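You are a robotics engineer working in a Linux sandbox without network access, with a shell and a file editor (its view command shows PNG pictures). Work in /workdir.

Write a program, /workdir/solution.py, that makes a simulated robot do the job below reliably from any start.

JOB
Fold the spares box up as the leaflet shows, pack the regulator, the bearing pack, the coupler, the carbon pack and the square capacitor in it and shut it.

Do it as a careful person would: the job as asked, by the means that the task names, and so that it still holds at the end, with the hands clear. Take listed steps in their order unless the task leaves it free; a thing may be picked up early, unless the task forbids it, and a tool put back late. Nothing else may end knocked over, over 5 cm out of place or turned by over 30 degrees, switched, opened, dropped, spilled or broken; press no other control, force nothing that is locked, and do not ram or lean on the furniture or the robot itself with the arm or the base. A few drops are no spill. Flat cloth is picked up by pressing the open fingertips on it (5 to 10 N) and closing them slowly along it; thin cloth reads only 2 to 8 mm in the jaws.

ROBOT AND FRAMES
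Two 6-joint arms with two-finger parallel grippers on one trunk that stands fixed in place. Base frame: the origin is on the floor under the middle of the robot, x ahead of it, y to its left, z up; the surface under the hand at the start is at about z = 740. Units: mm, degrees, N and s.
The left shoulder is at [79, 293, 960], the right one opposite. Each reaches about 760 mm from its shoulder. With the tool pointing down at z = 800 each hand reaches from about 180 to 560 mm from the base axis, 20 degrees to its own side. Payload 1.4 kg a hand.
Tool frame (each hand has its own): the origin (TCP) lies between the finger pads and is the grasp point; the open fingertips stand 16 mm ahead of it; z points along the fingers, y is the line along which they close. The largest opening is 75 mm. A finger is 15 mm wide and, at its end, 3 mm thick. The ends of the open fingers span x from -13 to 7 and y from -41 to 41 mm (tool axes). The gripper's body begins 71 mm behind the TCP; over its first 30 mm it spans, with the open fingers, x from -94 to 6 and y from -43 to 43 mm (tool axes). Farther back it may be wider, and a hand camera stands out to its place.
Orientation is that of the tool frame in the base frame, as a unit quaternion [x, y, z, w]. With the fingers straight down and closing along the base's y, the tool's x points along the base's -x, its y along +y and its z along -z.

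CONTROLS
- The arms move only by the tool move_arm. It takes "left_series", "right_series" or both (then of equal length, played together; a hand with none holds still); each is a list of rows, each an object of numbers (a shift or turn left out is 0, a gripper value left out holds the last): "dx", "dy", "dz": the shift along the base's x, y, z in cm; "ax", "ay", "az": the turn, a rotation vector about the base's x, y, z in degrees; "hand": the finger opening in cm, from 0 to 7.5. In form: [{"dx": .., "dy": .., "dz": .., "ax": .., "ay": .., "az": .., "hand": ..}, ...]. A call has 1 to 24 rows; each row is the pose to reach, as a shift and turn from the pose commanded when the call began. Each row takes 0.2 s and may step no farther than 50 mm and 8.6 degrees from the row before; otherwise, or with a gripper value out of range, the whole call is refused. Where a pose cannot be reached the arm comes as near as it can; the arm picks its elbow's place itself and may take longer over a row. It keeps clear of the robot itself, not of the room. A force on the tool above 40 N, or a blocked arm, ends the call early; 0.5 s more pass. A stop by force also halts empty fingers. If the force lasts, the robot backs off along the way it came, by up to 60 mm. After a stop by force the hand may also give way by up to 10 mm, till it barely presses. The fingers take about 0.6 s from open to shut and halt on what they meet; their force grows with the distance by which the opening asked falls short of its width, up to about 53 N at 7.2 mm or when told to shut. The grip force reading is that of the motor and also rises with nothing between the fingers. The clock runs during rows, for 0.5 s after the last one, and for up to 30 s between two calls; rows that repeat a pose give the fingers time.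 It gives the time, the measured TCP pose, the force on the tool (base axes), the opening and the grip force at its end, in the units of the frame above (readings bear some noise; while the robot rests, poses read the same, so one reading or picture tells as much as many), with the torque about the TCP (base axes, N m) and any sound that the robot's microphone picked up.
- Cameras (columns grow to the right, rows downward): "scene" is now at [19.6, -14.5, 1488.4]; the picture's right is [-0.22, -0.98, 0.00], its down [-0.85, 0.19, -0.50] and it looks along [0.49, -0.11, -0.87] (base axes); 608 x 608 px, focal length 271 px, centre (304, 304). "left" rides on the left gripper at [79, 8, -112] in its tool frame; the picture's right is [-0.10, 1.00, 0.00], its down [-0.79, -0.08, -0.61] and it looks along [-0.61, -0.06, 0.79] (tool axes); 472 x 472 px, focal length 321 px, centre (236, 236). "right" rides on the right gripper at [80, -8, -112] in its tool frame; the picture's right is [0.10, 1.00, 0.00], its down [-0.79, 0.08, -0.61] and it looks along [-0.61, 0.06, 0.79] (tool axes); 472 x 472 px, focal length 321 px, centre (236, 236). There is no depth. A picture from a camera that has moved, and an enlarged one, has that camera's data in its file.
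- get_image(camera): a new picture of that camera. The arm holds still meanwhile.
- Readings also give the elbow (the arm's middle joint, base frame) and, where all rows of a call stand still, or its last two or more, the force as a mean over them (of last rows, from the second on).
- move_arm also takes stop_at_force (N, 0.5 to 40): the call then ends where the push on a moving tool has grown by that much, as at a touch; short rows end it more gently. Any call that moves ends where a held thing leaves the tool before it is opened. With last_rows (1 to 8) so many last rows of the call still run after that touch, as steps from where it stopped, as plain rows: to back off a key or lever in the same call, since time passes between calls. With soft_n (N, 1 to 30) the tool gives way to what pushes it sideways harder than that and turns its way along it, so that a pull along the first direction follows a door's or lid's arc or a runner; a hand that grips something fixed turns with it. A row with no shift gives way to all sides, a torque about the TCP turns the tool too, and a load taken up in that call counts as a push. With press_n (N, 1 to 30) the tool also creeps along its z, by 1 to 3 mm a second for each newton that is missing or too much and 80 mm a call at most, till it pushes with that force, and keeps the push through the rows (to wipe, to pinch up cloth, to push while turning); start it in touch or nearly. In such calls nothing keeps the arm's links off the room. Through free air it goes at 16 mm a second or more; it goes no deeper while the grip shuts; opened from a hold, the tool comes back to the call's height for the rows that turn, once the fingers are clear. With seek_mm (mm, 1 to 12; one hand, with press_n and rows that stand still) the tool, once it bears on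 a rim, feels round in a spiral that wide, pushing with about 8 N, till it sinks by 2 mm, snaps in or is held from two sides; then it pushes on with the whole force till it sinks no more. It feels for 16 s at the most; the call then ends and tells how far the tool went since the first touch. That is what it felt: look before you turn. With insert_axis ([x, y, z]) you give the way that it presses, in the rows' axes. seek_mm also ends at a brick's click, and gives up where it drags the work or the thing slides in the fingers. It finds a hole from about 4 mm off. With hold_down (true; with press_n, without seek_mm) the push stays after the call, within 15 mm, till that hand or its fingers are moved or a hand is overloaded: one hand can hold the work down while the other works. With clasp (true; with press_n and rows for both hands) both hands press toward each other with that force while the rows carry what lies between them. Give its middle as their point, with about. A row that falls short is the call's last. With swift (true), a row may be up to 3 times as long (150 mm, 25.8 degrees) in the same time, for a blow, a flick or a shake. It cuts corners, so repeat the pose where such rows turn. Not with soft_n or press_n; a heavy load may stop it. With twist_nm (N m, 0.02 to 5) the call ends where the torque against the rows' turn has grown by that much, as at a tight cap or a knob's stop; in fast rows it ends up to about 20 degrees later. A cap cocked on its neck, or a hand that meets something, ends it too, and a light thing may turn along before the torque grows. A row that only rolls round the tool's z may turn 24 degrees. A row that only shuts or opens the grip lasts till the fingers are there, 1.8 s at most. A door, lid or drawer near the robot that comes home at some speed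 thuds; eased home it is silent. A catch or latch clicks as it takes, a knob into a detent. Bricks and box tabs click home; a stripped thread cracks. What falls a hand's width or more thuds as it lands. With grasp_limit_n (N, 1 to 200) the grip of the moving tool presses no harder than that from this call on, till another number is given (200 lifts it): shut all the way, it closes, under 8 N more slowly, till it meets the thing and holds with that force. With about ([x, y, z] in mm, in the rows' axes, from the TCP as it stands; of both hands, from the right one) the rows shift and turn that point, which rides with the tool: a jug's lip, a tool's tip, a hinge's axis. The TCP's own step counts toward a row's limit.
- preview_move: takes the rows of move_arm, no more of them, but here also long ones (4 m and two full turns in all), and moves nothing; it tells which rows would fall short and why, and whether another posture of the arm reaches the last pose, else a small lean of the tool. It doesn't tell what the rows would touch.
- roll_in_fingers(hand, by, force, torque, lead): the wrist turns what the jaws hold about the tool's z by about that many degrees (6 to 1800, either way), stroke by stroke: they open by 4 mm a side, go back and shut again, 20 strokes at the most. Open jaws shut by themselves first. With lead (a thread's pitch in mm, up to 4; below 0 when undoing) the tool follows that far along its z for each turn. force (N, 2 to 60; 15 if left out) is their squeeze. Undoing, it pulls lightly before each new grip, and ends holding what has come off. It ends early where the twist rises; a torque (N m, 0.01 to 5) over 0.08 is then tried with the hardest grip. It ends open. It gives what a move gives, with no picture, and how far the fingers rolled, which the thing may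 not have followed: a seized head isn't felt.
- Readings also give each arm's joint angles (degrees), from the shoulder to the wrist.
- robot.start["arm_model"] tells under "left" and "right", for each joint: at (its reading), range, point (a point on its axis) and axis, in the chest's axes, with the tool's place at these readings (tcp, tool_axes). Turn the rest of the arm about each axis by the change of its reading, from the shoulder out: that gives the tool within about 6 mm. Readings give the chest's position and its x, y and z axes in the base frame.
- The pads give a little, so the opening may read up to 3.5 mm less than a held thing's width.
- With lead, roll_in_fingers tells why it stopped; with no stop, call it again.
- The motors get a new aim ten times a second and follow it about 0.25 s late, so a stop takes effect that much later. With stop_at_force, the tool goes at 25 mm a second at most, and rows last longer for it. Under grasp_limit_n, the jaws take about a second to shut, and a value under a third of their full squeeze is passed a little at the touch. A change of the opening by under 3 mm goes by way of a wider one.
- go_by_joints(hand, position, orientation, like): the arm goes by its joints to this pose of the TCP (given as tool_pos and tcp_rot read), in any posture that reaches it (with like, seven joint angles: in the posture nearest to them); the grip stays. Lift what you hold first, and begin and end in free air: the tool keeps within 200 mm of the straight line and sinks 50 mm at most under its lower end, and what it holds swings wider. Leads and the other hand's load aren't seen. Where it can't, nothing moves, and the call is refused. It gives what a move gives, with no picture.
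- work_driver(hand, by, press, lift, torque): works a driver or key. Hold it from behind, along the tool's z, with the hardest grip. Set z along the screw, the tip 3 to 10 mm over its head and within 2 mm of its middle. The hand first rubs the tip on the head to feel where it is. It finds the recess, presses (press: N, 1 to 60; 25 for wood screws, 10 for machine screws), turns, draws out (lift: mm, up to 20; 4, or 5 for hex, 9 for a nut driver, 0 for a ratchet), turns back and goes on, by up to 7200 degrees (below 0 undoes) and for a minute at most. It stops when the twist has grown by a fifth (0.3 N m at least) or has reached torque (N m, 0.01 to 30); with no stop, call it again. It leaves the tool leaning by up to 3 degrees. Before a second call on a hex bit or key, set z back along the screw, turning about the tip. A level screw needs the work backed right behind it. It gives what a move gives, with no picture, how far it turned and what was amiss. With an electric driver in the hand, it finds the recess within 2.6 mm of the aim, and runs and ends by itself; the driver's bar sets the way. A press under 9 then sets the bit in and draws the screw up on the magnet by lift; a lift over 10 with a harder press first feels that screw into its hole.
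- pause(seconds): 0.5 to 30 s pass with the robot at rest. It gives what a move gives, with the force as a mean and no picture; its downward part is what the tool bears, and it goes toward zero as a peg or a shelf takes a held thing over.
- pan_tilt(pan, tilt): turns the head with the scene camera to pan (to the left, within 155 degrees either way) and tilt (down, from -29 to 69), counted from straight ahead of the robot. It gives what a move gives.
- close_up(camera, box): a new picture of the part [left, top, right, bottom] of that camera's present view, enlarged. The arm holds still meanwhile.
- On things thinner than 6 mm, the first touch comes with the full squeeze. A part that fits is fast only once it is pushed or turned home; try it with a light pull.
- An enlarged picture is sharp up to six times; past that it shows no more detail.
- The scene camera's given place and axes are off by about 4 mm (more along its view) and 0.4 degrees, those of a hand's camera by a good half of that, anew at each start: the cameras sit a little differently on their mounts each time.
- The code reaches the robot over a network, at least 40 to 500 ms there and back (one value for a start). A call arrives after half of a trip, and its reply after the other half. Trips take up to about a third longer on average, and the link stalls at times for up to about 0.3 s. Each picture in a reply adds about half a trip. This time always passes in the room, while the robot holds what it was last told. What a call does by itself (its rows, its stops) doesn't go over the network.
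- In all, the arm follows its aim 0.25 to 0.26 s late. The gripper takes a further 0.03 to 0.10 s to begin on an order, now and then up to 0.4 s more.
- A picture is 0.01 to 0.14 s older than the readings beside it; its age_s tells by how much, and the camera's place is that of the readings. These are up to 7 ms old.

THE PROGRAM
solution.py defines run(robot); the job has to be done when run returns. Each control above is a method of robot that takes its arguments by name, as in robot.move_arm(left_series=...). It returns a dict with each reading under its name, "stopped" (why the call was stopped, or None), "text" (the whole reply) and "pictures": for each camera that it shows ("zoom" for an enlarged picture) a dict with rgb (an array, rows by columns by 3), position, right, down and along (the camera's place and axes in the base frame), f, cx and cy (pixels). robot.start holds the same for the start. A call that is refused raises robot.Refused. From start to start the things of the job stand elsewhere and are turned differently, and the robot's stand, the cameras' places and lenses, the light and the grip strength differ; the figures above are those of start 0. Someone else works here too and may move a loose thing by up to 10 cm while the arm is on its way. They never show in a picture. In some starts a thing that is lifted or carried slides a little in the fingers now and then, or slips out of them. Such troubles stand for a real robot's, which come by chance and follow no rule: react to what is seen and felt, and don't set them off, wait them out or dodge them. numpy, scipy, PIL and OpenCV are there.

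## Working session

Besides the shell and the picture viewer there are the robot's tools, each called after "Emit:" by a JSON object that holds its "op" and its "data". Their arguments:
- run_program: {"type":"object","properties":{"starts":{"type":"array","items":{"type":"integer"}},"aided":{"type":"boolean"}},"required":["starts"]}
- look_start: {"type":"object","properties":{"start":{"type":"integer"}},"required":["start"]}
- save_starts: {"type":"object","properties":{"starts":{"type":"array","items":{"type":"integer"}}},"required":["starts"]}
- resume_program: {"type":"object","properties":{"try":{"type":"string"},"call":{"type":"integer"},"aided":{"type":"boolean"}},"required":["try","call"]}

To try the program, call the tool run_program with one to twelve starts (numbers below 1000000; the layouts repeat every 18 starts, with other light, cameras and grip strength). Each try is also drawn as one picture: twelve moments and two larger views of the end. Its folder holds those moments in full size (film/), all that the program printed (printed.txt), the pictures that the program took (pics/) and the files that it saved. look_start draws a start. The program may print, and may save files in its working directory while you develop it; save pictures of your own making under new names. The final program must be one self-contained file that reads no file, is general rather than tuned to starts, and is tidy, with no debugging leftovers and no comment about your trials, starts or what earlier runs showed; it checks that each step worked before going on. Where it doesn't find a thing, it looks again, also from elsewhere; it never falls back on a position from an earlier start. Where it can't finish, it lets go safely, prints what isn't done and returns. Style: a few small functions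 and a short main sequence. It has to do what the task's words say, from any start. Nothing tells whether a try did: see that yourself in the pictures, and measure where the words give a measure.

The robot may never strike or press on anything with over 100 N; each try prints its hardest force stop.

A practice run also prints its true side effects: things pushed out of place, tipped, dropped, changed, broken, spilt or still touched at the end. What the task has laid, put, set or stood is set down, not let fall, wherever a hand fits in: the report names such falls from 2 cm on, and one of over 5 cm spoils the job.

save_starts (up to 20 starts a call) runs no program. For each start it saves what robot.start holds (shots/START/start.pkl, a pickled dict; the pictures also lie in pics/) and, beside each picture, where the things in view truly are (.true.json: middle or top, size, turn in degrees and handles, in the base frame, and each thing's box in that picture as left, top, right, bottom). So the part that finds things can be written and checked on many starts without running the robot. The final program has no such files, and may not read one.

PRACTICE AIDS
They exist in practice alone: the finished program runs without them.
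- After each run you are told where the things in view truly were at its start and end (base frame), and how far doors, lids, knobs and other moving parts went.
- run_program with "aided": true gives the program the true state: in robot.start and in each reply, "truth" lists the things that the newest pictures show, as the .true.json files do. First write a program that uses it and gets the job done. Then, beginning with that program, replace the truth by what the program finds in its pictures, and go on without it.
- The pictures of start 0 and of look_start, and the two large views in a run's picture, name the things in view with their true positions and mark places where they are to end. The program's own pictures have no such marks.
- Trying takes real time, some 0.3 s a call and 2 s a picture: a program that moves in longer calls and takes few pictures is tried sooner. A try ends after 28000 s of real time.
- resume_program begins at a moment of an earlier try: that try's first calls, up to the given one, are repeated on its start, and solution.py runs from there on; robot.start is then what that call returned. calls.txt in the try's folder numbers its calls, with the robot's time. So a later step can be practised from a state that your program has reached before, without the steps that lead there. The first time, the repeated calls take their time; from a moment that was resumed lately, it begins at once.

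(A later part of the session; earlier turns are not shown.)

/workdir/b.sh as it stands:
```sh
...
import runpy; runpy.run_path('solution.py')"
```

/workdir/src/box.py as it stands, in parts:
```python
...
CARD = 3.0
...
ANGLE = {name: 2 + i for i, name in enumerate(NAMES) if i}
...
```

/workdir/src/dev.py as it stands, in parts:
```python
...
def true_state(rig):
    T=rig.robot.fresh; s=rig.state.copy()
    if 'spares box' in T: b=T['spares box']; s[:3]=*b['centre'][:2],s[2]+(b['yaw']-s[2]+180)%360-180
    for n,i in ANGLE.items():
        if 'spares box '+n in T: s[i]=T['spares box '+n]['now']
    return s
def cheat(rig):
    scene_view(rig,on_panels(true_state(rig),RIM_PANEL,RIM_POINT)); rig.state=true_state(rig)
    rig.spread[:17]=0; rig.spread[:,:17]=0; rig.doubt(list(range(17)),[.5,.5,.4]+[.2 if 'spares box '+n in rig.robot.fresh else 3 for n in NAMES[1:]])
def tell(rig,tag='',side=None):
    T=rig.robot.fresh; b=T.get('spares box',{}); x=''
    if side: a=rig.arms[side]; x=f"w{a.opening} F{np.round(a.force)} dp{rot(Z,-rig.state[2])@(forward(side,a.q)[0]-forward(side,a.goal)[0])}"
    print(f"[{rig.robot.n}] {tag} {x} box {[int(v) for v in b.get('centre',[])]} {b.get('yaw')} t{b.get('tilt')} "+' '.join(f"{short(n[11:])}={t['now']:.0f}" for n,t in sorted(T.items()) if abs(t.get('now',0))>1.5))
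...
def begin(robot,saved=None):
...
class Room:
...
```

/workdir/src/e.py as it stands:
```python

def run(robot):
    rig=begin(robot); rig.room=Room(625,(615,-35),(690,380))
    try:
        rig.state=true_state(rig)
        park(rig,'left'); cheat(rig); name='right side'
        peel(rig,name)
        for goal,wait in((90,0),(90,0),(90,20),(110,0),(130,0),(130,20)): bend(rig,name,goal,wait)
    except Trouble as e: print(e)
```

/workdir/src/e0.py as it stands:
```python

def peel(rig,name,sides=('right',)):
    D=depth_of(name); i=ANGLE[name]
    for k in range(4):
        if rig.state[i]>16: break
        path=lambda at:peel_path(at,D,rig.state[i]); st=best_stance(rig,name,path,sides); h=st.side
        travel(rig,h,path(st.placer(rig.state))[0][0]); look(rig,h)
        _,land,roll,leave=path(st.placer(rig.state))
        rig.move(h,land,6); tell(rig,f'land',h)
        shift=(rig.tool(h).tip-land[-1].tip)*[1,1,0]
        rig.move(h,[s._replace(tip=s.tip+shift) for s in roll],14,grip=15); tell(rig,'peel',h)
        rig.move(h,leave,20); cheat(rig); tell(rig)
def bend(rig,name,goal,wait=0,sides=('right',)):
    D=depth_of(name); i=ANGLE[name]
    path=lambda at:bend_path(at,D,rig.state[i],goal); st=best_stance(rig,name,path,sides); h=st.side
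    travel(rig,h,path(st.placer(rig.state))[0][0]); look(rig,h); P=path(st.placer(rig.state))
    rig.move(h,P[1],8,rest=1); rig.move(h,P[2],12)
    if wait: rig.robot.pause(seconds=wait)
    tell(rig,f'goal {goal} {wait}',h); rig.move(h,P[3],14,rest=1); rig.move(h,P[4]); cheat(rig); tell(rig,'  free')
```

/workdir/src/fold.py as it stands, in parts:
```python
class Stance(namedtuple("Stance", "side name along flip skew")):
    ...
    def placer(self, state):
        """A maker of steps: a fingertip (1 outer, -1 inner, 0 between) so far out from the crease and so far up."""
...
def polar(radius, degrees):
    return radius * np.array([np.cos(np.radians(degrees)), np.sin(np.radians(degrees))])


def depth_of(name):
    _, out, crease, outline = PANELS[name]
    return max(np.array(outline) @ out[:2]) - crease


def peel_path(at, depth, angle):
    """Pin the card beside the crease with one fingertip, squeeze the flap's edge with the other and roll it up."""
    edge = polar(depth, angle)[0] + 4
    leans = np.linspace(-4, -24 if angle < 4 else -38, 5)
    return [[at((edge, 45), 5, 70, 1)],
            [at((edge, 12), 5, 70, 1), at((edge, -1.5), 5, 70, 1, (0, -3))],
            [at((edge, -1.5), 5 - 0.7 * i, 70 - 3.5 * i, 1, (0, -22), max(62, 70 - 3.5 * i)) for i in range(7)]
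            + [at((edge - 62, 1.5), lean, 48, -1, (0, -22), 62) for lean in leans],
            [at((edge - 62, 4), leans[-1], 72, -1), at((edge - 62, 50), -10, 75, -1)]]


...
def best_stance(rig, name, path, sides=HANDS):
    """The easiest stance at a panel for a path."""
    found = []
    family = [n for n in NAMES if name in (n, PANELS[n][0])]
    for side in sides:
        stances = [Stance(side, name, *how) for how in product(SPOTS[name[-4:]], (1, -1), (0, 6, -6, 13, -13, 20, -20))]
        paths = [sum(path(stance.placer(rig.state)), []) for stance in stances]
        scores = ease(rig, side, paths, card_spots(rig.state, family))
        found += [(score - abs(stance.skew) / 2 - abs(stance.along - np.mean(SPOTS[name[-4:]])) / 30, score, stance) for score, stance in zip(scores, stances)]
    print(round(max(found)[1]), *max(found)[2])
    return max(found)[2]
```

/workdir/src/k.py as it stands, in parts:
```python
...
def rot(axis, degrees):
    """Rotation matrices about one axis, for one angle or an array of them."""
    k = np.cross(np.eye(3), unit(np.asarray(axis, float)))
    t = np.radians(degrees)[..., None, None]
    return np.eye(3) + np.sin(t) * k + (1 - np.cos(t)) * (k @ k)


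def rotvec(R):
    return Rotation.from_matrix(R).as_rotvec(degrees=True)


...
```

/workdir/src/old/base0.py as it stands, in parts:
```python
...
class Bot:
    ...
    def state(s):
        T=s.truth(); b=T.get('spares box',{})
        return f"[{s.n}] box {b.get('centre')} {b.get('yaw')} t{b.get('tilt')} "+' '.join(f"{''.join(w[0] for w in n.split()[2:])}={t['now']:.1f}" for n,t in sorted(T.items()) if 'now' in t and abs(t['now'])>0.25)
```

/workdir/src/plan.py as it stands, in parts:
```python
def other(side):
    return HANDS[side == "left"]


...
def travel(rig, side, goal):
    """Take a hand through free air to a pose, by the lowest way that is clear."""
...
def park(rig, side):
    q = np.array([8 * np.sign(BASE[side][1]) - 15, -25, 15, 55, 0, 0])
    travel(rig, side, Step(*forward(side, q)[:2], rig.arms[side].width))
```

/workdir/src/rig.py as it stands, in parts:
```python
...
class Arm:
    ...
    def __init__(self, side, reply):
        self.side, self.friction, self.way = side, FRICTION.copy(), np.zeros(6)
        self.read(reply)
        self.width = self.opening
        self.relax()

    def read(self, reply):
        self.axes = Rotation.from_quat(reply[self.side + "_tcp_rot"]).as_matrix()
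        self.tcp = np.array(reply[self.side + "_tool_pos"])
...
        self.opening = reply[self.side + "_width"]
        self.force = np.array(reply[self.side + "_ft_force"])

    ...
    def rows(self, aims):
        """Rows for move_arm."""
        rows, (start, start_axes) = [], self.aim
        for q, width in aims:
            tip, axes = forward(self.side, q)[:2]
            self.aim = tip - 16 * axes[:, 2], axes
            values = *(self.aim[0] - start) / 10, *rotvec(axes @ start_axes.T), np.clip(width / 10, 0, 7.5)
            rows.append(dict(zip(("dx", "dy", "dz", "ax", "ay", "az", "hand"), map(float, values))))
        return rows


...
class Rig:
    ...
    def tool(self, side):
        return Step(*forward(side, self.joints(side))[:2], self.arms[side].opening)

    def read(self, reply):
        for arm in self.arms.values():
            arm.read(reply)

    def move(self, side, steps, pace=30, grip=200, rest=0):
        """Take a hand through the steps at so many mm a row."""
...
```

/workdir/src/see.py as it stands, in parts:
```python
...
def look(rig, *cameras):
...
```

Emit:
{"op": "run_program", "data": {"starts": [12], "aided": true}}

```text
start 12: the program ran to its end; ended at 169 s after 58 calls; force stops 0; side effects: none; picture: runs/019_start12/film.png
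truly, at the start (base frame, mm): spares box middle [421.0, -156.0, 741.0], turned 153.0 degrees; regulator middle [669.0, -109.0, 756.0], turned -48.0 degrees; spares box inside top [420.0, -157.0, 743.0], turned 153.0 degrees; bearing pack middle [592.0, 174.0, 749.0], turned 11.0 degrees; coupler middle [712.0, -67.0, 750.0], turned 134.0 degrees; carbon pack middle [556.0, 54.0, 750.0], turned 9.0 degrees; square capacitor middle [629.0, 18.0, 757.0], turned -178.0 degrees; spares box back wall middle [373.0, -250.0, 741.0], turned to -0.0 degrees (shut 90.0, open 0.0); spares box left back ear middle [476.0, -302.0, 741.0], turned to 0.0 degrees (shut 90.0, open 0.0); spares box lid middle [327.0, -339.0, 741.0], turned to 0.0 degrees (shut 90.0, open 0.0); spares box right back ear middle [270.0, -197.0, 741.0], turned to 0.0 degrees (shut 90.0, open 0.0); spares box left side middle [524.0, -209.0, 741.0], turned to 0.0 degrees (shut 90.0, open 0.0); spares box right side middle [318.0, -103.0, 741.0], turned to 0.0 degrees (shut 90.0, open 0.0); spares box left lid wing middle [419.0, -390.0, 741.0], turned to 0.0 degrees (shut 90.0, open 0.0); spares box right lid wing middle [232.0, -294.0, 741.0], turned to 0.0 degrees (shut 90.0, open 0.0); spares box front wall middle [469.0, -62.0, 741.0], turned to -0.0 degrees (shut 90.0, open 0.0)
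truly, at the end (base frame, mm): spares box middle [440.0, -150.0, 741.0], turned 155.0 degrees; regulator middle [696.0, -112.0, 756.0], turned -30.0 degrees; spares box inside top [439.0, -152.0, 743.0], turned 155.0 degrees; bearing pack middle [592.0, 174.0, 749.0], turned 11.0 degrees; coupler middle [712.0, -67.0, 750.0], turned 134.0 degrees; carbon pack middle [556.0, 54.0, 750.0], turned 9.0 degrees; square capacitor middle [629.0, 18.0, 757.0], turned -178.0 degrees; spares box right side middle [352.0, -109.0, 765.0], turned to 76.6 degrees (shut 90.0, open 0.0); spares box right back ear middle [307.0, -205.0, 765.0], turned to -1.3 degrees (shut 90.0, open 0.0); spares box back wall middle [396.0, -246.0, 741.0], turned to 0.0 degrees (shut 90.0, open 0.0); spares box right front ear middle [397.0, -12.0, 765.0], turned to -0.0 degrees (shut 90.0, open 0.0); spares box right lid wing middle [257.0, -296.0, 742.0], turned to 0.1 degrees (shut 90.0, open 0.0); spares box front wall middle [484.0, -54.0, 742.0], turned to 0.1 degrees (shut 90.0, open 0.0); spares box lid middle [354.0, -337.0, 741.0], turned to -0.0 degrees (shut 90.0, open 0.0); spares box wall top middle [496.0, -29.0, 742.0], turned to -0.0 degrees (shut 90.0, open 0.0); spares box left side middle [545.0, -198.0, 742.0], turned to 0.2 degrees (shut 90.0, open 0.0)
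truly, parts that move: spares box back wall turns from 90 (shut) to 0 (open) degrees: -0 at the start, -0.1 to 1.2 on the way, 0 at the end; spares box left back ear turns from 90 (shut) to 0 (open) degrees: 0 at the start, 0 to 1.1 on the way, 1.1 at the end; spares box lid turns from 90 (shut) to 0 (open) degrees: 0 at the start, 0 to 0 on the way, -0 at the end; spares box right back ear turns from 90 (shut) to 0 (open) degrees: 0 at the start, -1.3 to 0.1 on the way, -1.3 at the end; spares box left side turns from 90 (shut) to 0 (open) degrees: 0 at the start, 0 to 0.2 on the way, 0.2 at the end; spares box right side turns from 90 (shut) to 0 (open) degrees: 0 at the start, 0 to 129 on the way, 76.6 at the end; spares box left lid wing turns from 90 (shut) to 0 (open) degrees: 0 at the start, 0 to 0 on the way, 0 at the end; spares box right lid wing turns from 90 (shut) to 0 (open) degrees: 0 at the start, 0 to 0.1 on the way, 0.1 at the end
20 right right side 0 1 0
[5] land w69.9 F[-2. -1. 10.] dp[1.6 6.  1.5] box [421, -156, 741] 153.0 t0 
[6] peel w48.1 F[-5. -0. 23.] dp[-3.9  1.2 -2.2] box [420, -155, 741] 153.0 t0 rs=9
[8]   box [420, -155, 741] 153.0 t0 rs=9
20 right right side 0 1 0
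[11] land w69.7 F[ 1. -1. 10.] dp[3.1 5.4 1.5] box [420, -155, 741] 153.0 t0 rs=9
[12] peel w48.4 F[-8. -1. 24.] dp[-2.5  2.1 -3.2] box [419, -154, 741] 153.0 t0 rs=54
[14]   box [420, -154, 741] 153.0 t0 rs=23
20 right right side -50 1 6
[18] goal 90 0 w3.6 F[-6. -5.  4.] dp[-7.7  2.2  2.6] box [434, -158, 741] 153.0 t0 rs=83
[21]   free  box [431, -156, 742] 154.0 t0 rs=40
20 right right side -50 1 0
[25] goal 90 0 w2.1 F[-8. -6.  3.] dp[-5.9  3.1  2.6] box [441, -160, 742] 153.0 t0 rs=88
[28]   free  box [439, -158, 742] 154.0 t0 rs=43
20 right right side -25 1 0
[33] goal 90 20 w1.8 F[-8. -4.  5.] dp[-5.6  2.1  5.8] box [449, -162, 741] 154.0 t0 rs=89
[36]   free  box [445, -159, 742] 155.0 t0 rs=48
20 right right side 0 1 0
[40] goal 110 0 w2.1 F[-8. -2.  5.] dp[-6.2  1.2  7.2] box [458, -161, 742] 154.0 t0 rs=108
[43]   free  box [453, -159, 742] 155.0 t0 rs=57
20 right right side 0 1 -13
[47] goal 130 0 w1.8 F[-8. -1.  8.] dp[-4.7 -4.9 18.3] box [462, -153, 741] 153.0 t0 rs=122
[50]   free  box [448, -149, 741] 155.0 t0 rs=65
19 right right side 50 1 -6
[55] goal 130 20 w2.1 F[-9. -1.  5.] dp[-5.2  0.6  6.2] box [455, -151, 743] 154.0 t1 rs=129
[58]   free  box [440, -150, 741] 155.0 t0 rs=77
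```

```bash
cd /workdir
python3 - <<'E'
s=open('src/fold.py').read()
a=s.index('def peel_path'); b=s.index('SPOTS =')
s=s[:a]+'''def squeeze_shapes(depth, pin, bite, angles, most_lean):
    """Fold angle, lean and opening at which jaws pinned beside the crease hold the flap, as far as they can."""
    for angle in angles:
        face = polar(CARD / 2, angle - 90) + (pin, -CARD / 2)
        edge, tip = polar(depth, angle) + face, polar(depth - bite, angle) + face
        lean = heading(edge) - np.degrees(np.arcsin(min(1, bite / np.hypot(*edge))))
        lean = heading(tip) if angle - heading(tip) > 90 else lean
        if lean > most_lean or edge @ polar(1, lean) < 5:
            return
        yield angle, -lean, max(edge @ polar(1, lean), tip @ polar(1, lean))


def heading(v):
    return np.degrees(np.arctan2(v[1], v[0]))


def squeeze_path(at, depth, angle, peak):
    """Pin the card beside the crease with one fingertip and roll the flap over toward it with the other."""
    edge = polar(depth, angle)
    pin = min(75 - 6 - edge[0], depth + 8) if angle > 4 else 66 - depth
    bite = min(edge[1], depth - 0.6 * pin)
    shapes = list(squeeze_shapes(depth, pin, bite, np.linspace(angle, peak, 100), 24 if angle <= 4 else 40))
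    shapes = [shapes[i] for i in np.linspace(0, len(shapes) - 1, 11).astype(int)]
    foot, press, last = (-pin, CARD / 2), (0, -24), shapes[-1]
    if angle <= 4:
        land = [at((depth + 4, up), 5, 70, 1, (0, -2 * (up < 0))) for up in (45, 12, -CARD / 2)]
        roll = [at((depth + 4, -CARD / 2), 5 - 0.7 * i, 70 - 3.2 * i, 1, press, max(65, 70 - 3.2 * i)) for i in range(6)]
        roll += [at(foot, lean, 54, -1, press, width) for _, lean, width in shapes[2::2]]
    else:
        lean = 2 if bite == edge[1] else -4
        land = [at((-pin, up), lean, 75, -1, (0, -2 * (up < 2))) for up in (max(45, edge[1] + 20), 12, CARD / 2)]
        roll = [at(foot, lean, 75, -1, press), at(foot, min(lean, shapes[0][1] + 2), 75, -1, press)]
        roll += [at(foot, min(lean, shapes[0][1] + 2), shapes[0][2] - 6, -1, press, shapes[0][2])]
        roll += [at(foot, lean, width - np.interp(a + lean, (40, 70), (8, 2.5)), -1, press, width) for a, lean, width in shapes]
    leave = [at(foot, last[1] / 2, 75, -1, (0, -8)), at((-pin, 6), -8, 75, -1), at((-pin, 65), -4, 75, -1)]
    return land, roll, leave


'''+s[b:]
s=s.replace("paths = [sum(path(stance.placer(rig.state)), [])","paths = [sum(path(stance.placer(rig.state)), [])[::2]")
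open('src/fold.py','w').write(s)
s=open('src/rig.py').read()
s=s.replace('''            values = *(self.aim[0] - start) / 10, *rotvec(axes @ start_axes.T), np.clip(width / 10, 0, 7.5)
''','''            self.jaws = np.clip(width, 0, 75) if abs(width - self.jaws) > 3.1 or width >= 75 else self.jaws
            values = *(self.aim[0] - start) / 10, *rotvec(axes @ start_axes.T), self.jaws / 10
''').replace("self.width = self.opening\n","self.width = self.jaws = self.opening\n")
open('src/rig.py','w').write(s)
open('src/e0.py','w').write('''
def fold(rig,name,goal,sides=('right',),wait=10):
    D=depth_of(name); i=ANGLE[name]
    for k in range(6):
        if rig.state[i]>goal-5: break
        path=lambda at:squeeze_path(at,D,rig.state[i],min(175,(goal+5)/.62)); st=best_stance(rig,name,path,sides); h=st.side
        travel(rig,h,path(st.placer(rig.state))[0][0]); look(rig,h)
        land,roll,leave=path(st.placer(rig.state))
        rig.move(h,land[1:],7)
        shift=(rig.tool(h).tip-land[-1].tip)*[1,1,0]
        rig.move(h,[s._replace(tip=s.tip+shift) for s in roll],12,grip=15 if rig.state[i]<20 else 25); tell(rig,f'{rot(Z,-rig.state[2])@shift} cmdw {roll[-1].width:.0f}',h)
        if rig.state[i]>20: rig.robot.pause(seconds=wait)
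        rig.move(h,[s._replace(tip=s.tip+shift) for s in leave],20); cheat(rig); tell(rig,'    ')
''')
open('src/e.py','w').write('''
def run(robot):
    rig=begin(robot); rig.room=Room(625,(615,-35),(690,380))
    try:
        rig.state=true_state(rig)
        park(rig,'left'); cheat(rig)
        fold(rig,'right side',87); fold(rig,'left side',87)
    except Trouble as e: print(e)
''')
E
sh b.sh
```

```text
(no output)
```

Emit:
{"op": "run_program", "data": {"starts": [12], "aided": true}}

```text
start 12: the program ran to its end; ended at 180 s after 60 calls; force stops 0; side effects: none; picture: runs/020_start12/film.png
truly, at the start (base frame, mm): spares box middle [421.0, -156.0, 741.0], turned 153.0 degrees; regulator middle [669.0, -109.0, 756.0], turned -48.0 degrees; spares box inside top [420.0, -157.0, 743.0], turned 153.0 degrees; bearing pack middle [592.0, 174.0, 749.0], turned 11.0 degrees; coupler middle [712.0, -67.0, 750.0], turned 134.0 degrees; carbon pack middle [556.0, 54.0, 750.0], turned 9.0 degrees; square capacitor middle [629.0, 18.0, 757.0], turned -178.0 degrees; spares box back wall middle [373.0, -250.0, 741.0], turned to -0.0 degrees (shut 90.0, open 0.0); spares box left back ear middle [476.0, -302.0, 741.0], turned to 0.0 degrees (shut 90.0, open 0.0); spares box lid middle [327.0, -339.0, 741.0], turned to 0.0 degrees (shut 90.0, open 0.0); spares box right back ear middle [270.0, -197.0, 741.0], turned to 0.0 degrees (shut 90.0, open 0.0); spares box left side middle [524.0, -209.0, 741.0], turned to 0.0 degrees (shut 90.0, open 0.0); spares box right side middle [318.0, -103.0, 741.0], turned to 0.0 degrees (shut 90.0, open 0.0); spares box left lid wing middle [419.0, -390.0, 741.0], turned to 0.0 degrees (shut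 90.0, open 0.0); spares box right lid wing middle [232.0, -294.0, 741.0], turned to 0.0 degrees (shut 90.0, open 0.0); spares box front wall middle [469.0, -62.0, 741.0], turned to -0.0 degrees (shut 90.0, open 0.0)
truly, at the end (base frame, mm): spares box middle [410.0, -149.0, 741.0], turned 153.0 degrees; regulator middle [669.0, -109.0, 756.0], turned -48.0 degrees; spares box inside top [410.0, -151.0, 743.0], turned 153.0 degrees; bearing pack middle [592.0, 174.0, 749.0], turned 11.0 degrees; coupler middle [712.0, -67.0, 750.0], turned 134.0 degrees; carbon pack middle [556.0, 54.0, 750.0], turned 9.0 degrees; square capacitor middle [629.0, 18.0, 757.0], turned -178.0 degrees; spares box left side middle [494.0, -191.0, 766.0], turned to 84.2 degrees (shut 90.0, open 0.0); spares box left back ear middle [447.0, -285.0, 765.0], turned to 1.0 degrees (shut 90.0, open 0.0); spares box left front ear middle [542.0, -95.0, 765.0], turned to 0.9 degrees (shut 90.0, open 0.0); spares box back wall middle [363.0, -244.0, 742.0], turned to 0.1 degrees (shut 90.0, open 0.0); spares box front wall middle [457.0, -54.0, 742.0], turned to 0.0 degrees (shut 90.0, open 0.0); spares box wall top middle [470.0, -30.0, 742.0], turned to -0.0 degrees (shut 90.0, open 0.0); spares box right side middle [326.0, -107.0, 765.0], turned to 82.7 degrees (shut 90.0, open 0.0); spares box inner wall middle [482.0, -6.0, 742.0], turned to -0.0 degrees (shut 90.0, open 0.0); spares box right back ear middle [279.0, -201.0, 765.0], turned to 0.7 degrees (shut 90.0, open 0.0)
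truly, parts that move: spares box back wall turns from 90 (shut) to 0 (open) degrees: -0 at the start, -0 to 0.2 on the way, 0.1 at the end; spares box left back ear turns from 90 (shut) to 0 (open) degrees: 0 at the start, -14.9 to 1 on the way, 1 at the end; spares box lid turns from 90 (shut) to 0 (open) degrees: 0 at the start, -0.2 to 0 on the way, -0.1 at the end; spares box right back ear turns from 90 (shut) to 0 (open) degrees: 0 at the start, -11.6 to 0.7 on the way, 0.7 at the end; spares box left side turns from 90 (shut) to 0 (open) degrees: 0 at the start, 0 to 141.7 on the way, 84.2 at the end; spares box right side turns from 90 (shut) to 0 (open) degrees: 0 at the start, 0 to 140.1 on the way, 82.7 at the end; spares box left lid wing turns from 90 (shut) to 0 (open) degrees: 0 at the start, 0 to 0.1 on the way, 0.1 at the end; spares box right lid wing turns from 90 (shut) to 0 (open) degrees: 0 at the start, 0 to 0.1 on the way, 0.1 at the end
20 right right side 0 1 0
[6] [1.9 4.9 0. ] cmdw 54 w53.8 F[-5.  1. 25.] dp[ 3.3  1.4 -0.5] box [420, -155, 741] 153.0 t0 
[8]       box [420, -155, 741] 153.0 t0 
20 right right side 0 1 0
[12] [2.4 4.2 0. ] cmdw 54 w56.4 F[-8. -0. 26.] dp[0.8 1.9 0. ] box [418, -154, 741] 153.0 t0 rs=34
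[14]       box [418, -154, 741] 153.0 t0 rs=12
20 right right side 0 1 0
[18] [2.6 4.  0. ] cmdw 49 w52.0 F[-8. -0. 27.] dp[ 1.6  1.7 -0.2] box [417, -153, 741] 153.0 t0 rs=68
[20]       box [417, -153, 742] 153.0 t0 rs=32
20 right right side 25 1 0
[24] [2.6 3.7 0. ] cmdw 37 w34.1 F[-6. -0. 27.] dp[-0.6  0.9  0.4] box [414, -151, 741] 153.0 t0 rs=112
[27]       box [414, -151, 741] 153.0 t0 rs=63
20 right right side 0 1 0
[31] [1.4 3.4 0. ] cmdw 26 w26.0 F[ 7.  2. 22.] dp[ 5.1 -0.8  3.8] box [414, -151, 741] 153.0 t0 rbe=-9 rfe=-9 rs=139
[34]       box [414, -151, 741] 153.0 t0 rs=83
20 right left side 25 -1 0
[38] [2.9 1.4 0. ] cmdw 54 w55.1 F[ 7. -3. 20.] dp[-1.7  1.7 -1.6] box [415, -152, 741] 153.0 t0 ls=32 rs=83
[40]       box [415, -152, 741] 153.0 t0 ls=10 rs=83
20 right left side 0 -1 0
[44] [3.5 1.4 0. ] cmdw 50 w55.6 F[ 6. -2. 21.] dp[ 0.9  2.  -1.3] box [415, -152, 741] 153.0 t0 ls=70 rs=83
[46]       box [409, -149, 741] 153.0 t0 ls=32 rs=83
20 right left side 0 -1 0
[50] [2.  2.6 0. ] cmdw 36 w35.6 F[ 3. -2. 25.] dp[ 3.5  0.4 -3.1] box [410, -149, 741] 153.0 t0 ls=112 rs=83
[53]       box [410, -149, 741] 153.0 t0 ls=66 rs=83
20 right left side 0 -1 0
[57] [3.8 2.8 0. ] cmdw 27 w27.3 F[-2. -3. 24.] dp[-6.2  1.7 -0.8] box [410, -149, 741] 153.0 t0 lbe=-12 lfe=-12 ls=141 rs=83
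[60]       box [410, -149, 741] 153.0 t0 ls=84 rs=83
```

```bash
cd /workdir && ls && cat b.sh && wc -l src/*.py
```

```text
b.sh
pics
runs
shots
solution.py
src
start0
tools
view
cd /workdir; cat src/k.py src/box.py src/rig.py src/see.py src/plan.py src/fold.py src/dev.py src/e0.py src/e.py > solution.py; python3 -c "
import runpy; runpy.run_path('solution.py')"
   95 src/box.py
   57 src/dev.py
    8 src/e.py
   13 src/e0.py
   83 src/fold.py
   67 src/k.py
   61 src/plan.py
  130 src/rig.py
  142 src/see.py
  656 total
```

```bash
cd /workdir && cat src/k.py src/box.py src/rig.py
```

```text
from collections import namedtuple
from itertools import product

import cv2
import numpy as np
from scipy.spatial.distance import cdist
from scipy.spatial.transform import Rotation

HANDS = ("left", "right")
X, Y, Z = np.eye(3)
TABLE = 740.0
BASE = {"left": np.array([60.0, 300, 960]), "right": np.array([60.0, -300, 960])}
SENSE = {"left": np.array([-1, 1, 1, 1, -1, -1]), "right": np.ones(6)}
ZERO = np.array([0, 0, 90, 0, 90, 0])
Q_LOW, Q_HIGH = np.array([-148, -88, -88, -88, -88, -118]), np.array([148, 118, 85, 88, 88, 118])
LINKS = np.array([[20, 0, 0], [0, 0, 264], [245, 0, 60], [74, 0, 0], [0, 0, 0], [182.3, 0, -44]])
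AXES = np.array([Z, Y, Y, Y, -Z, X])
FLANGE = np.array([[0, 0, 1], [0, 1, 0], [-1, 0, 0.0]])


def unit(v):
    return v / np.linalg.norm(v, axis=-1, keepdims=True)


def rot(axis, degrees):
    """Rotation matrices about one axis, for one angle or an array of them."""
    k = np.cross(np.eye(3), unit(np.asarray(axis, float)))
    t = np.radians(degrees)[..., None, None]
    return np.eye(3) + np.sin(t) * k + (1 - np.cos(t)) * (k @ k)


def rotvec(R):
    return Rotation.from_matrix(R).as_rotvec(degrees=True)


def turn(v):
    return Rotation.from_rotvec(v, degrees=True).as_matrix()


def forward(side, q):
    """Fingertip position, tool axes, joint points and joint axes for joint angles (..., 6)."""
    p, R = np.broadcast_to(BASE[side], q.shape[:-1] + (3,)), np.eye(3)
    points, axes = [], []
    for i in range(6):
        R = R @ rot(AXES[i], q[..., i])
        points.append(p)
        axes.append(R @ AXES[i])
        p = p + R @ LINKS[i]
    return p, R @ FLANGE, np.stack(points, -2), np.stack(axes, -2)


def inverse(side, p, R):
    """Joint angles for fingertip poses, and how many degrees they stay inside the limits."""
    R = R @ FLANGE.T
    w = p - R @ LINKS[5] - BASE[side]
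    pan = np.degrees(np.arctan2(w[..., 1], w[..., 0]))
    M = rot(Z, -pan) @ R
    pitch = np.arctan2(-M[..., 2, 0], M[..., 0, 0])
    a = np.hypot(w[..., 0], w[..., 1]) - LINKS[0, 0] - LINKS[3, 0] * np.cos(pitch)
    b = w[..., 2] + LINKS[3, 0] * np.sin(pitch)
    upper, fore, span = LINKS[1, 2], np.linalg.norm(LINKS[2]), np.hypot(a, b)
    bend = np.arccos(np.clip((span**2 - upper**2 - fore**2) / (2 * upper * fore), -1, 1))
    shoulder = np.arctan2(a, b) - np.arctan2(fore * np.sin(bend), upper + fore * np.cos(bend))
    elbow = bend - np.arctan2(LINKS[2, 0], LINKS[2, 2])
    q = np.degrees(np.stack([np.radians(pan), shoulder, elbow, pitch - shoulder - elbow,
                             -np.arcsin(np.clip(M[..., 1, 0], -1, 1)), np.arctan2(-M[..., 1, 2], M[..., 1, 1])], -1))
    return q, np.minimum(np.minimum(q - Q_LOW, Q_HIGH - q).min(-1), (upper + fore - span - 5) / 2)


def span(x0, x1, y0, y1):
    return [(x0, y0), (x1, y0), (x1, y1), (x0, y1)]


def both_halves(half):
    return half + [(-x, y) for x, y in half[::-1]]


# The flat blank, x to its right side and y to the lid: panel, parent, way out of the parent, crease, outline.
CARD = 3.0
PANELS = {
    "floor": (None, Y, 0, span(-91.5, 91.5, -81.5, 81.5)),
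    "front wall": ("floor", -Y, 81.5, span(-92.5, 92.5, -129.6, -81.5)),
    "wall top": ("front wall", -Y, 129.6, span(-89.3, 89.3, -136.2, -129.6)),
    "inner wall": ("wall top", -Y, 136.2,
                   both_halves([(32, -183), (35, -186), (66, -186), (69, -183), (86, -183), (89, -136.2)])),
    "back wall": ("floor", Y, 81.5, span(-92.5, 92.5, 81.5, 129.6)),
    "lid": ("back wall", Y, 129.6, span(-86.5, 86.5, 129.6, 282.6)),
    "tuck flap": ("lid", Y, 282.6, both_halves([(83, 282.6), (71, 324)])),
}
for _hand, _x in (("right", 1), ("left", -1)):
    for _name, _parent, _out, _crease, _outline in (
            ("side", "floor", X * _x, 91.5, span(91.5, 139.8, -78.2, 78.2)),
            ("front ear", _hand + " side", -Y, 78.2,
             [(95.3, -138.7), (128.5, -138.7), (138, -118), (138, -78.2), (95, -78.2)]),
            ("back ear", _hand + " side", Y, 78.2, [(95, 78.2), (138, 78.2), (138, 114), (128, 134), (95, 134)]),
            ("lid wing", "lid", X * _x, 86.5, [(86.5, 136), (95, 138), (102.5, 143), (110, 150.5), (119, 163.5),
                                               (127.4, 180), (127.4, 261.5), (86.5, 278)])):
        PANELS[f"{_hand} {_name}"] = (_parent, _out, _crease, [(x * _x, y) for x, y in _outline[::_x]])
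NAMES = list(PANELS)
SLOTS = [span(32, 68.5, -78.2, -73), span(-68.5, -32, -78.2, -73)]

# The estimated state: box place and turn, crease angles, each arm's joint errors, the scene camera's error.
PLACE = [0, 1, 2]
ANGLE = {name: 2 + i for i, name in enumerate(NAMES) if i}
ERROR = {name: list(range(17 + 6 * i, 23 + 6 * i)) for i, name in enumerate(HANDS + ("scene",))}


def panel_frames(state):
    """For each panel the turn and shift that take its flat coordinates into the room."""
    frames = {"floor": (rot(Z, state[2]), np.array([state[0], state[1], TABLE + CARD / 2]))}
    for name in NAMES[1:]:
        parent, out, crease, _ = PANELS[name]
        R, t = frames[parent]
        fold = rot(np.cross(out, Z), state[ANGLE[name]])
        frames[name] = R @ fold, t + R @ (out - fold @ out) * crease
    return frames


def outline_points(outline, step):
    """Points along a polygon and their outward normals."""
    corners = np.c_[np.array(outline, float), np.zeros(len(outline))]
    for a, b in zip(corners, np.roll(corners, -1, 0)):
        n = int(np.linalg.norm(b - a) / step)
        for k in range(n):
            yield a + (b - a) * (k + 0.5) / n, unit(np.cross(b - a, Z))


def draw_blank():
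    """A map of the flat blank at 2 cells a mm that holds each panel's number, and -1 beside the card."""
    cells = np.full((1400, 1400), -1, np.int32)
    for i, outline in [(i, PANELS[name][3]) for i, name in enumerate(NAMES)] + [(-1, slot) for slot in SLOTS]:
        cv2.fillPoly(cells, [np.round(np.array(outline) * 2 + 700).astype(np.int32)], i)
    return cells


BLANK = draw_blank()


def panel_at(flat):
    cell = np.clip(np.round(flat[..., :2] * 2 + 700), 0, 1399).astype(int)
    return BLANK[cell[..., 1], cell[..., 0]]


RIM = [(i, p, n) for i, name in enumerate(NAMES) for p, n in outline_points(PANELS[name][3], 4.5)]
RIM += [(0, p, -n) for slot in SLOTS for p, n in outline_points(slot, 4.5)]
RIM_PANEL, RIM_POINT, RIM_NORMAL = map(np.array, zip(*RIM))
RIM_CUT = panel_at(RIM_POINT + 1.2 * RIM_NORMAL) < 0


def on_panels(state, panel, flat):
    R, t = map(np.array, zip(*panel_frames(state).values()))
    return np.einsum("nij,nj->ni", R[panel], flat) + t[panel]


def card_hits(state, eye, points):
    """For each panel, the share of the way from the eye to each point at which the sight line meets it."""
    hits = []
    for i, (R, t) in enumerate(panel_frames(state).values()):
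        start, way = (eye - t) @ R, (points - eye) @ R
        share = -start[2] / (way[:, 2] + 1e-9)
        hits.append(np.where((share > 0) & (panel_at(start + way * share[:, None]) == i), share, np.inf))
    return np.array(hits)


Step = namedtuple("Step", "tip axes width force", defaults=(np.zeros(3),))
STIFFNESS = np.radians([80, 80, 80, 10, 10, 10]) * 1000
FRICTION = np.array([0.42, 1.2, 1.1, 1.15, 1.05, 0.9])


class Trouble(Exception):
    """A step did not work."""


def joint_load(side, q, force):
    """How far the soft joints must be aimed past their place to push with this force at the fingertips."""
    tip, _, points, axes = forward(side, q)
    return np.cross(axes, tip - points) @ force / STIFFNESS


def friction_scale(q):
    reach = np.hypot(*(forward("left", q)[2][4] - BASE["left"])[:2])
    return np.array([1, np.interp(reach, [330, 500], [1, 1.6]), 1, 1, 1, 1])


class Arm:
    """What one arm reads and what it was last told."""

    def __init__(self, side, reply):
        self.side, self.friction, self.way = side, FRICTION.copy(), np.zeros(6)
        self.read(reply)
        self.width = self.jaws = self.opening
        self.relax()

    def read(self, reply):
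        self.axes = Rotation.from_quat(reply[self.side + "_tcp_rot"]).as_matrix()
        self.tcp = np.array(reply[self.side + "_tool_pos"])
        self.q = self.expected = inverse(self.side, self.tcp + 16 * self.axes[:, 2], self.axes)[0]
        self.opening = reply[self.side + "_width"]
        self.force = np.array(reply[self.side + "_ft_force"])

    def relax(self):
        self.goal, self.load, self.told, self.aim = self.q, np.zeros(6), self.q, (self.tcp, self.axes)

    def aims(self, goal, load, width, count):
        """Joint aims and openings on the way to a goal, each set ahead by the friction and the load."""
        for share in np.arange(1, count + 1) / count:
            q = self.goal + (goal - self.goal) * share
            self.way, self.expected = np.clip(self.way + (q - self.expected) / 0.15, -1, 1), q
            told = q + self.way * self.friction * friction_scale(q) + self.load + (load - self.load) * share
            told = np.clip(told, Q_LOW + 0.5, Q_HIGH - 0.5)
            for between in np.linspace(self.told, told, rows_between(self.side, self.told, told, 44, 8) + 1)[1:]:
                yield between, self.width + (width - self.width) * share
            self.told = told
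        self.goal, self.load, self.width = goal, load, width

    def rows(self, aims):
        """Rows for move_arm."""
        rows, (start, start_axes) = [], self.aim
        for q, width in aims:
            tip, axes = forward(self.side, q)[:2]
            self.aim = tip - 16 * axes[:, 2], axes
            self.jaws = np.clip(width, 0, 75) if abs(width - self.jaws) > 3.1 or width >= 75 else self.jaws
            values = *(self.aim[0] - start) / 10, *rotvec(axes @ start_axes.T), self.jaws / 10
            rows.append(dict(zip(("dx", "dy", "dz", "ax", "ay", "az", "hand"), map(float, values))))
        return rows


def rows_between(side, a, b, mm, degrees):
    tip, axes = forward(side, np.array([a, b]))[:2]
    angle = max(np.linalg.norm(rotvec(axes[1] @ axes[0].T)), np.abs(a - b).max())
    return int(max(np.linalg.norm(tip[1] - tip[0]) / mm, angle / degrees)) + 1


class Rig:
    """The robot, and what is known of it and of the box."""

    def __init__(self, robot):
        self.robot = robot
        self.arms = {side: Arm(side, robot.start) for side in HANDS}
        self.state = np.zeros(35)
        self.spread = np.diag(np.r_[10, 10, 3, np.full(14, 0.1), np.tile([1, 1, 1, 1.5, 1.5, 1.5], 2),
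                                    4, 4, 6, 0.4, 0.4, 0.4] ** 2)

    def doubt(self, index, by):
        self.spread[index, index] += np.square(by)

    def joints(self, side):
        return self.arms[side].q + self.state[ERROR[side]]

    def tool(self, side):
        return Step(*forward(side, self.joints(side))[:2], self.arms[side].opening)

    def read(self, reply):
        for arm in self.arms.values():
            arm.read(reply)

    def move(self, side, steps, pace=30, grip=200, rest=0):
        """Take a hand through the steps at so many mm a row."""
        arm, aims = self.arms[side], []
        for step in steps:
            q = inverse(side, step.tip, step.axes)[0]
            goal, load = q - self.state[ERROR[side]], joint_load(side, q, step.force)
            count = rows_between(side, arm.goal + arm.load / 3, goal + load / 3, pace, min(7, pace / 2))
            aims += arm.aims(goal, load, step.width, count)
        aims += aims[-1:] * rest
        for i in range(0, len(aims), 24):
            reply = self.robot.move_arm(**{side + "_series": arm.rows(aims[i:i + 24])}, grasp_limit_n=grip)
            self.read(reply)
            if reply["stopped"] and "left the tool" in reply["text"]:
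                for each in self.arms.values():
                    each.relax()
                print("LEFT TOOL")
                return False
            if reply["stopped"] or "out of reach" in reply["text"]:
                raise Trouble(f"the {side} arm was stopped: {reply['text'][-200:]}")
        return True

    def guide(self, side, step, within=np.eye(3), most=9, tries=3, near=1.5, pace=10, grip=200):
        """Bring the fingertips to a step against a load, along the directions given, by pushing harder or less."""
        for _ in range(tries):
            self.move(side, [step], pace, grip)
            q = self.joints(side)
            tip, _, points, axes = forward(side, q)
            levers = np.cross(axes, tip - points) @ np.transpose(within)
            miss = within @ (step.tip - tip)
            push = within @ step.force
            wanted = push + np.linalg.solve(levers.T @ (levers / np.degrees(STIFFNESS)[:, None]), miss)
            wanted *= min(1, most / (np.linalg.norm(wanted) + 1e-9))
            step = step._replace(force=step.force + (wanted - push) @ within)
            if np.linalg.norm(miss) < near:
                break
        return step.force
```

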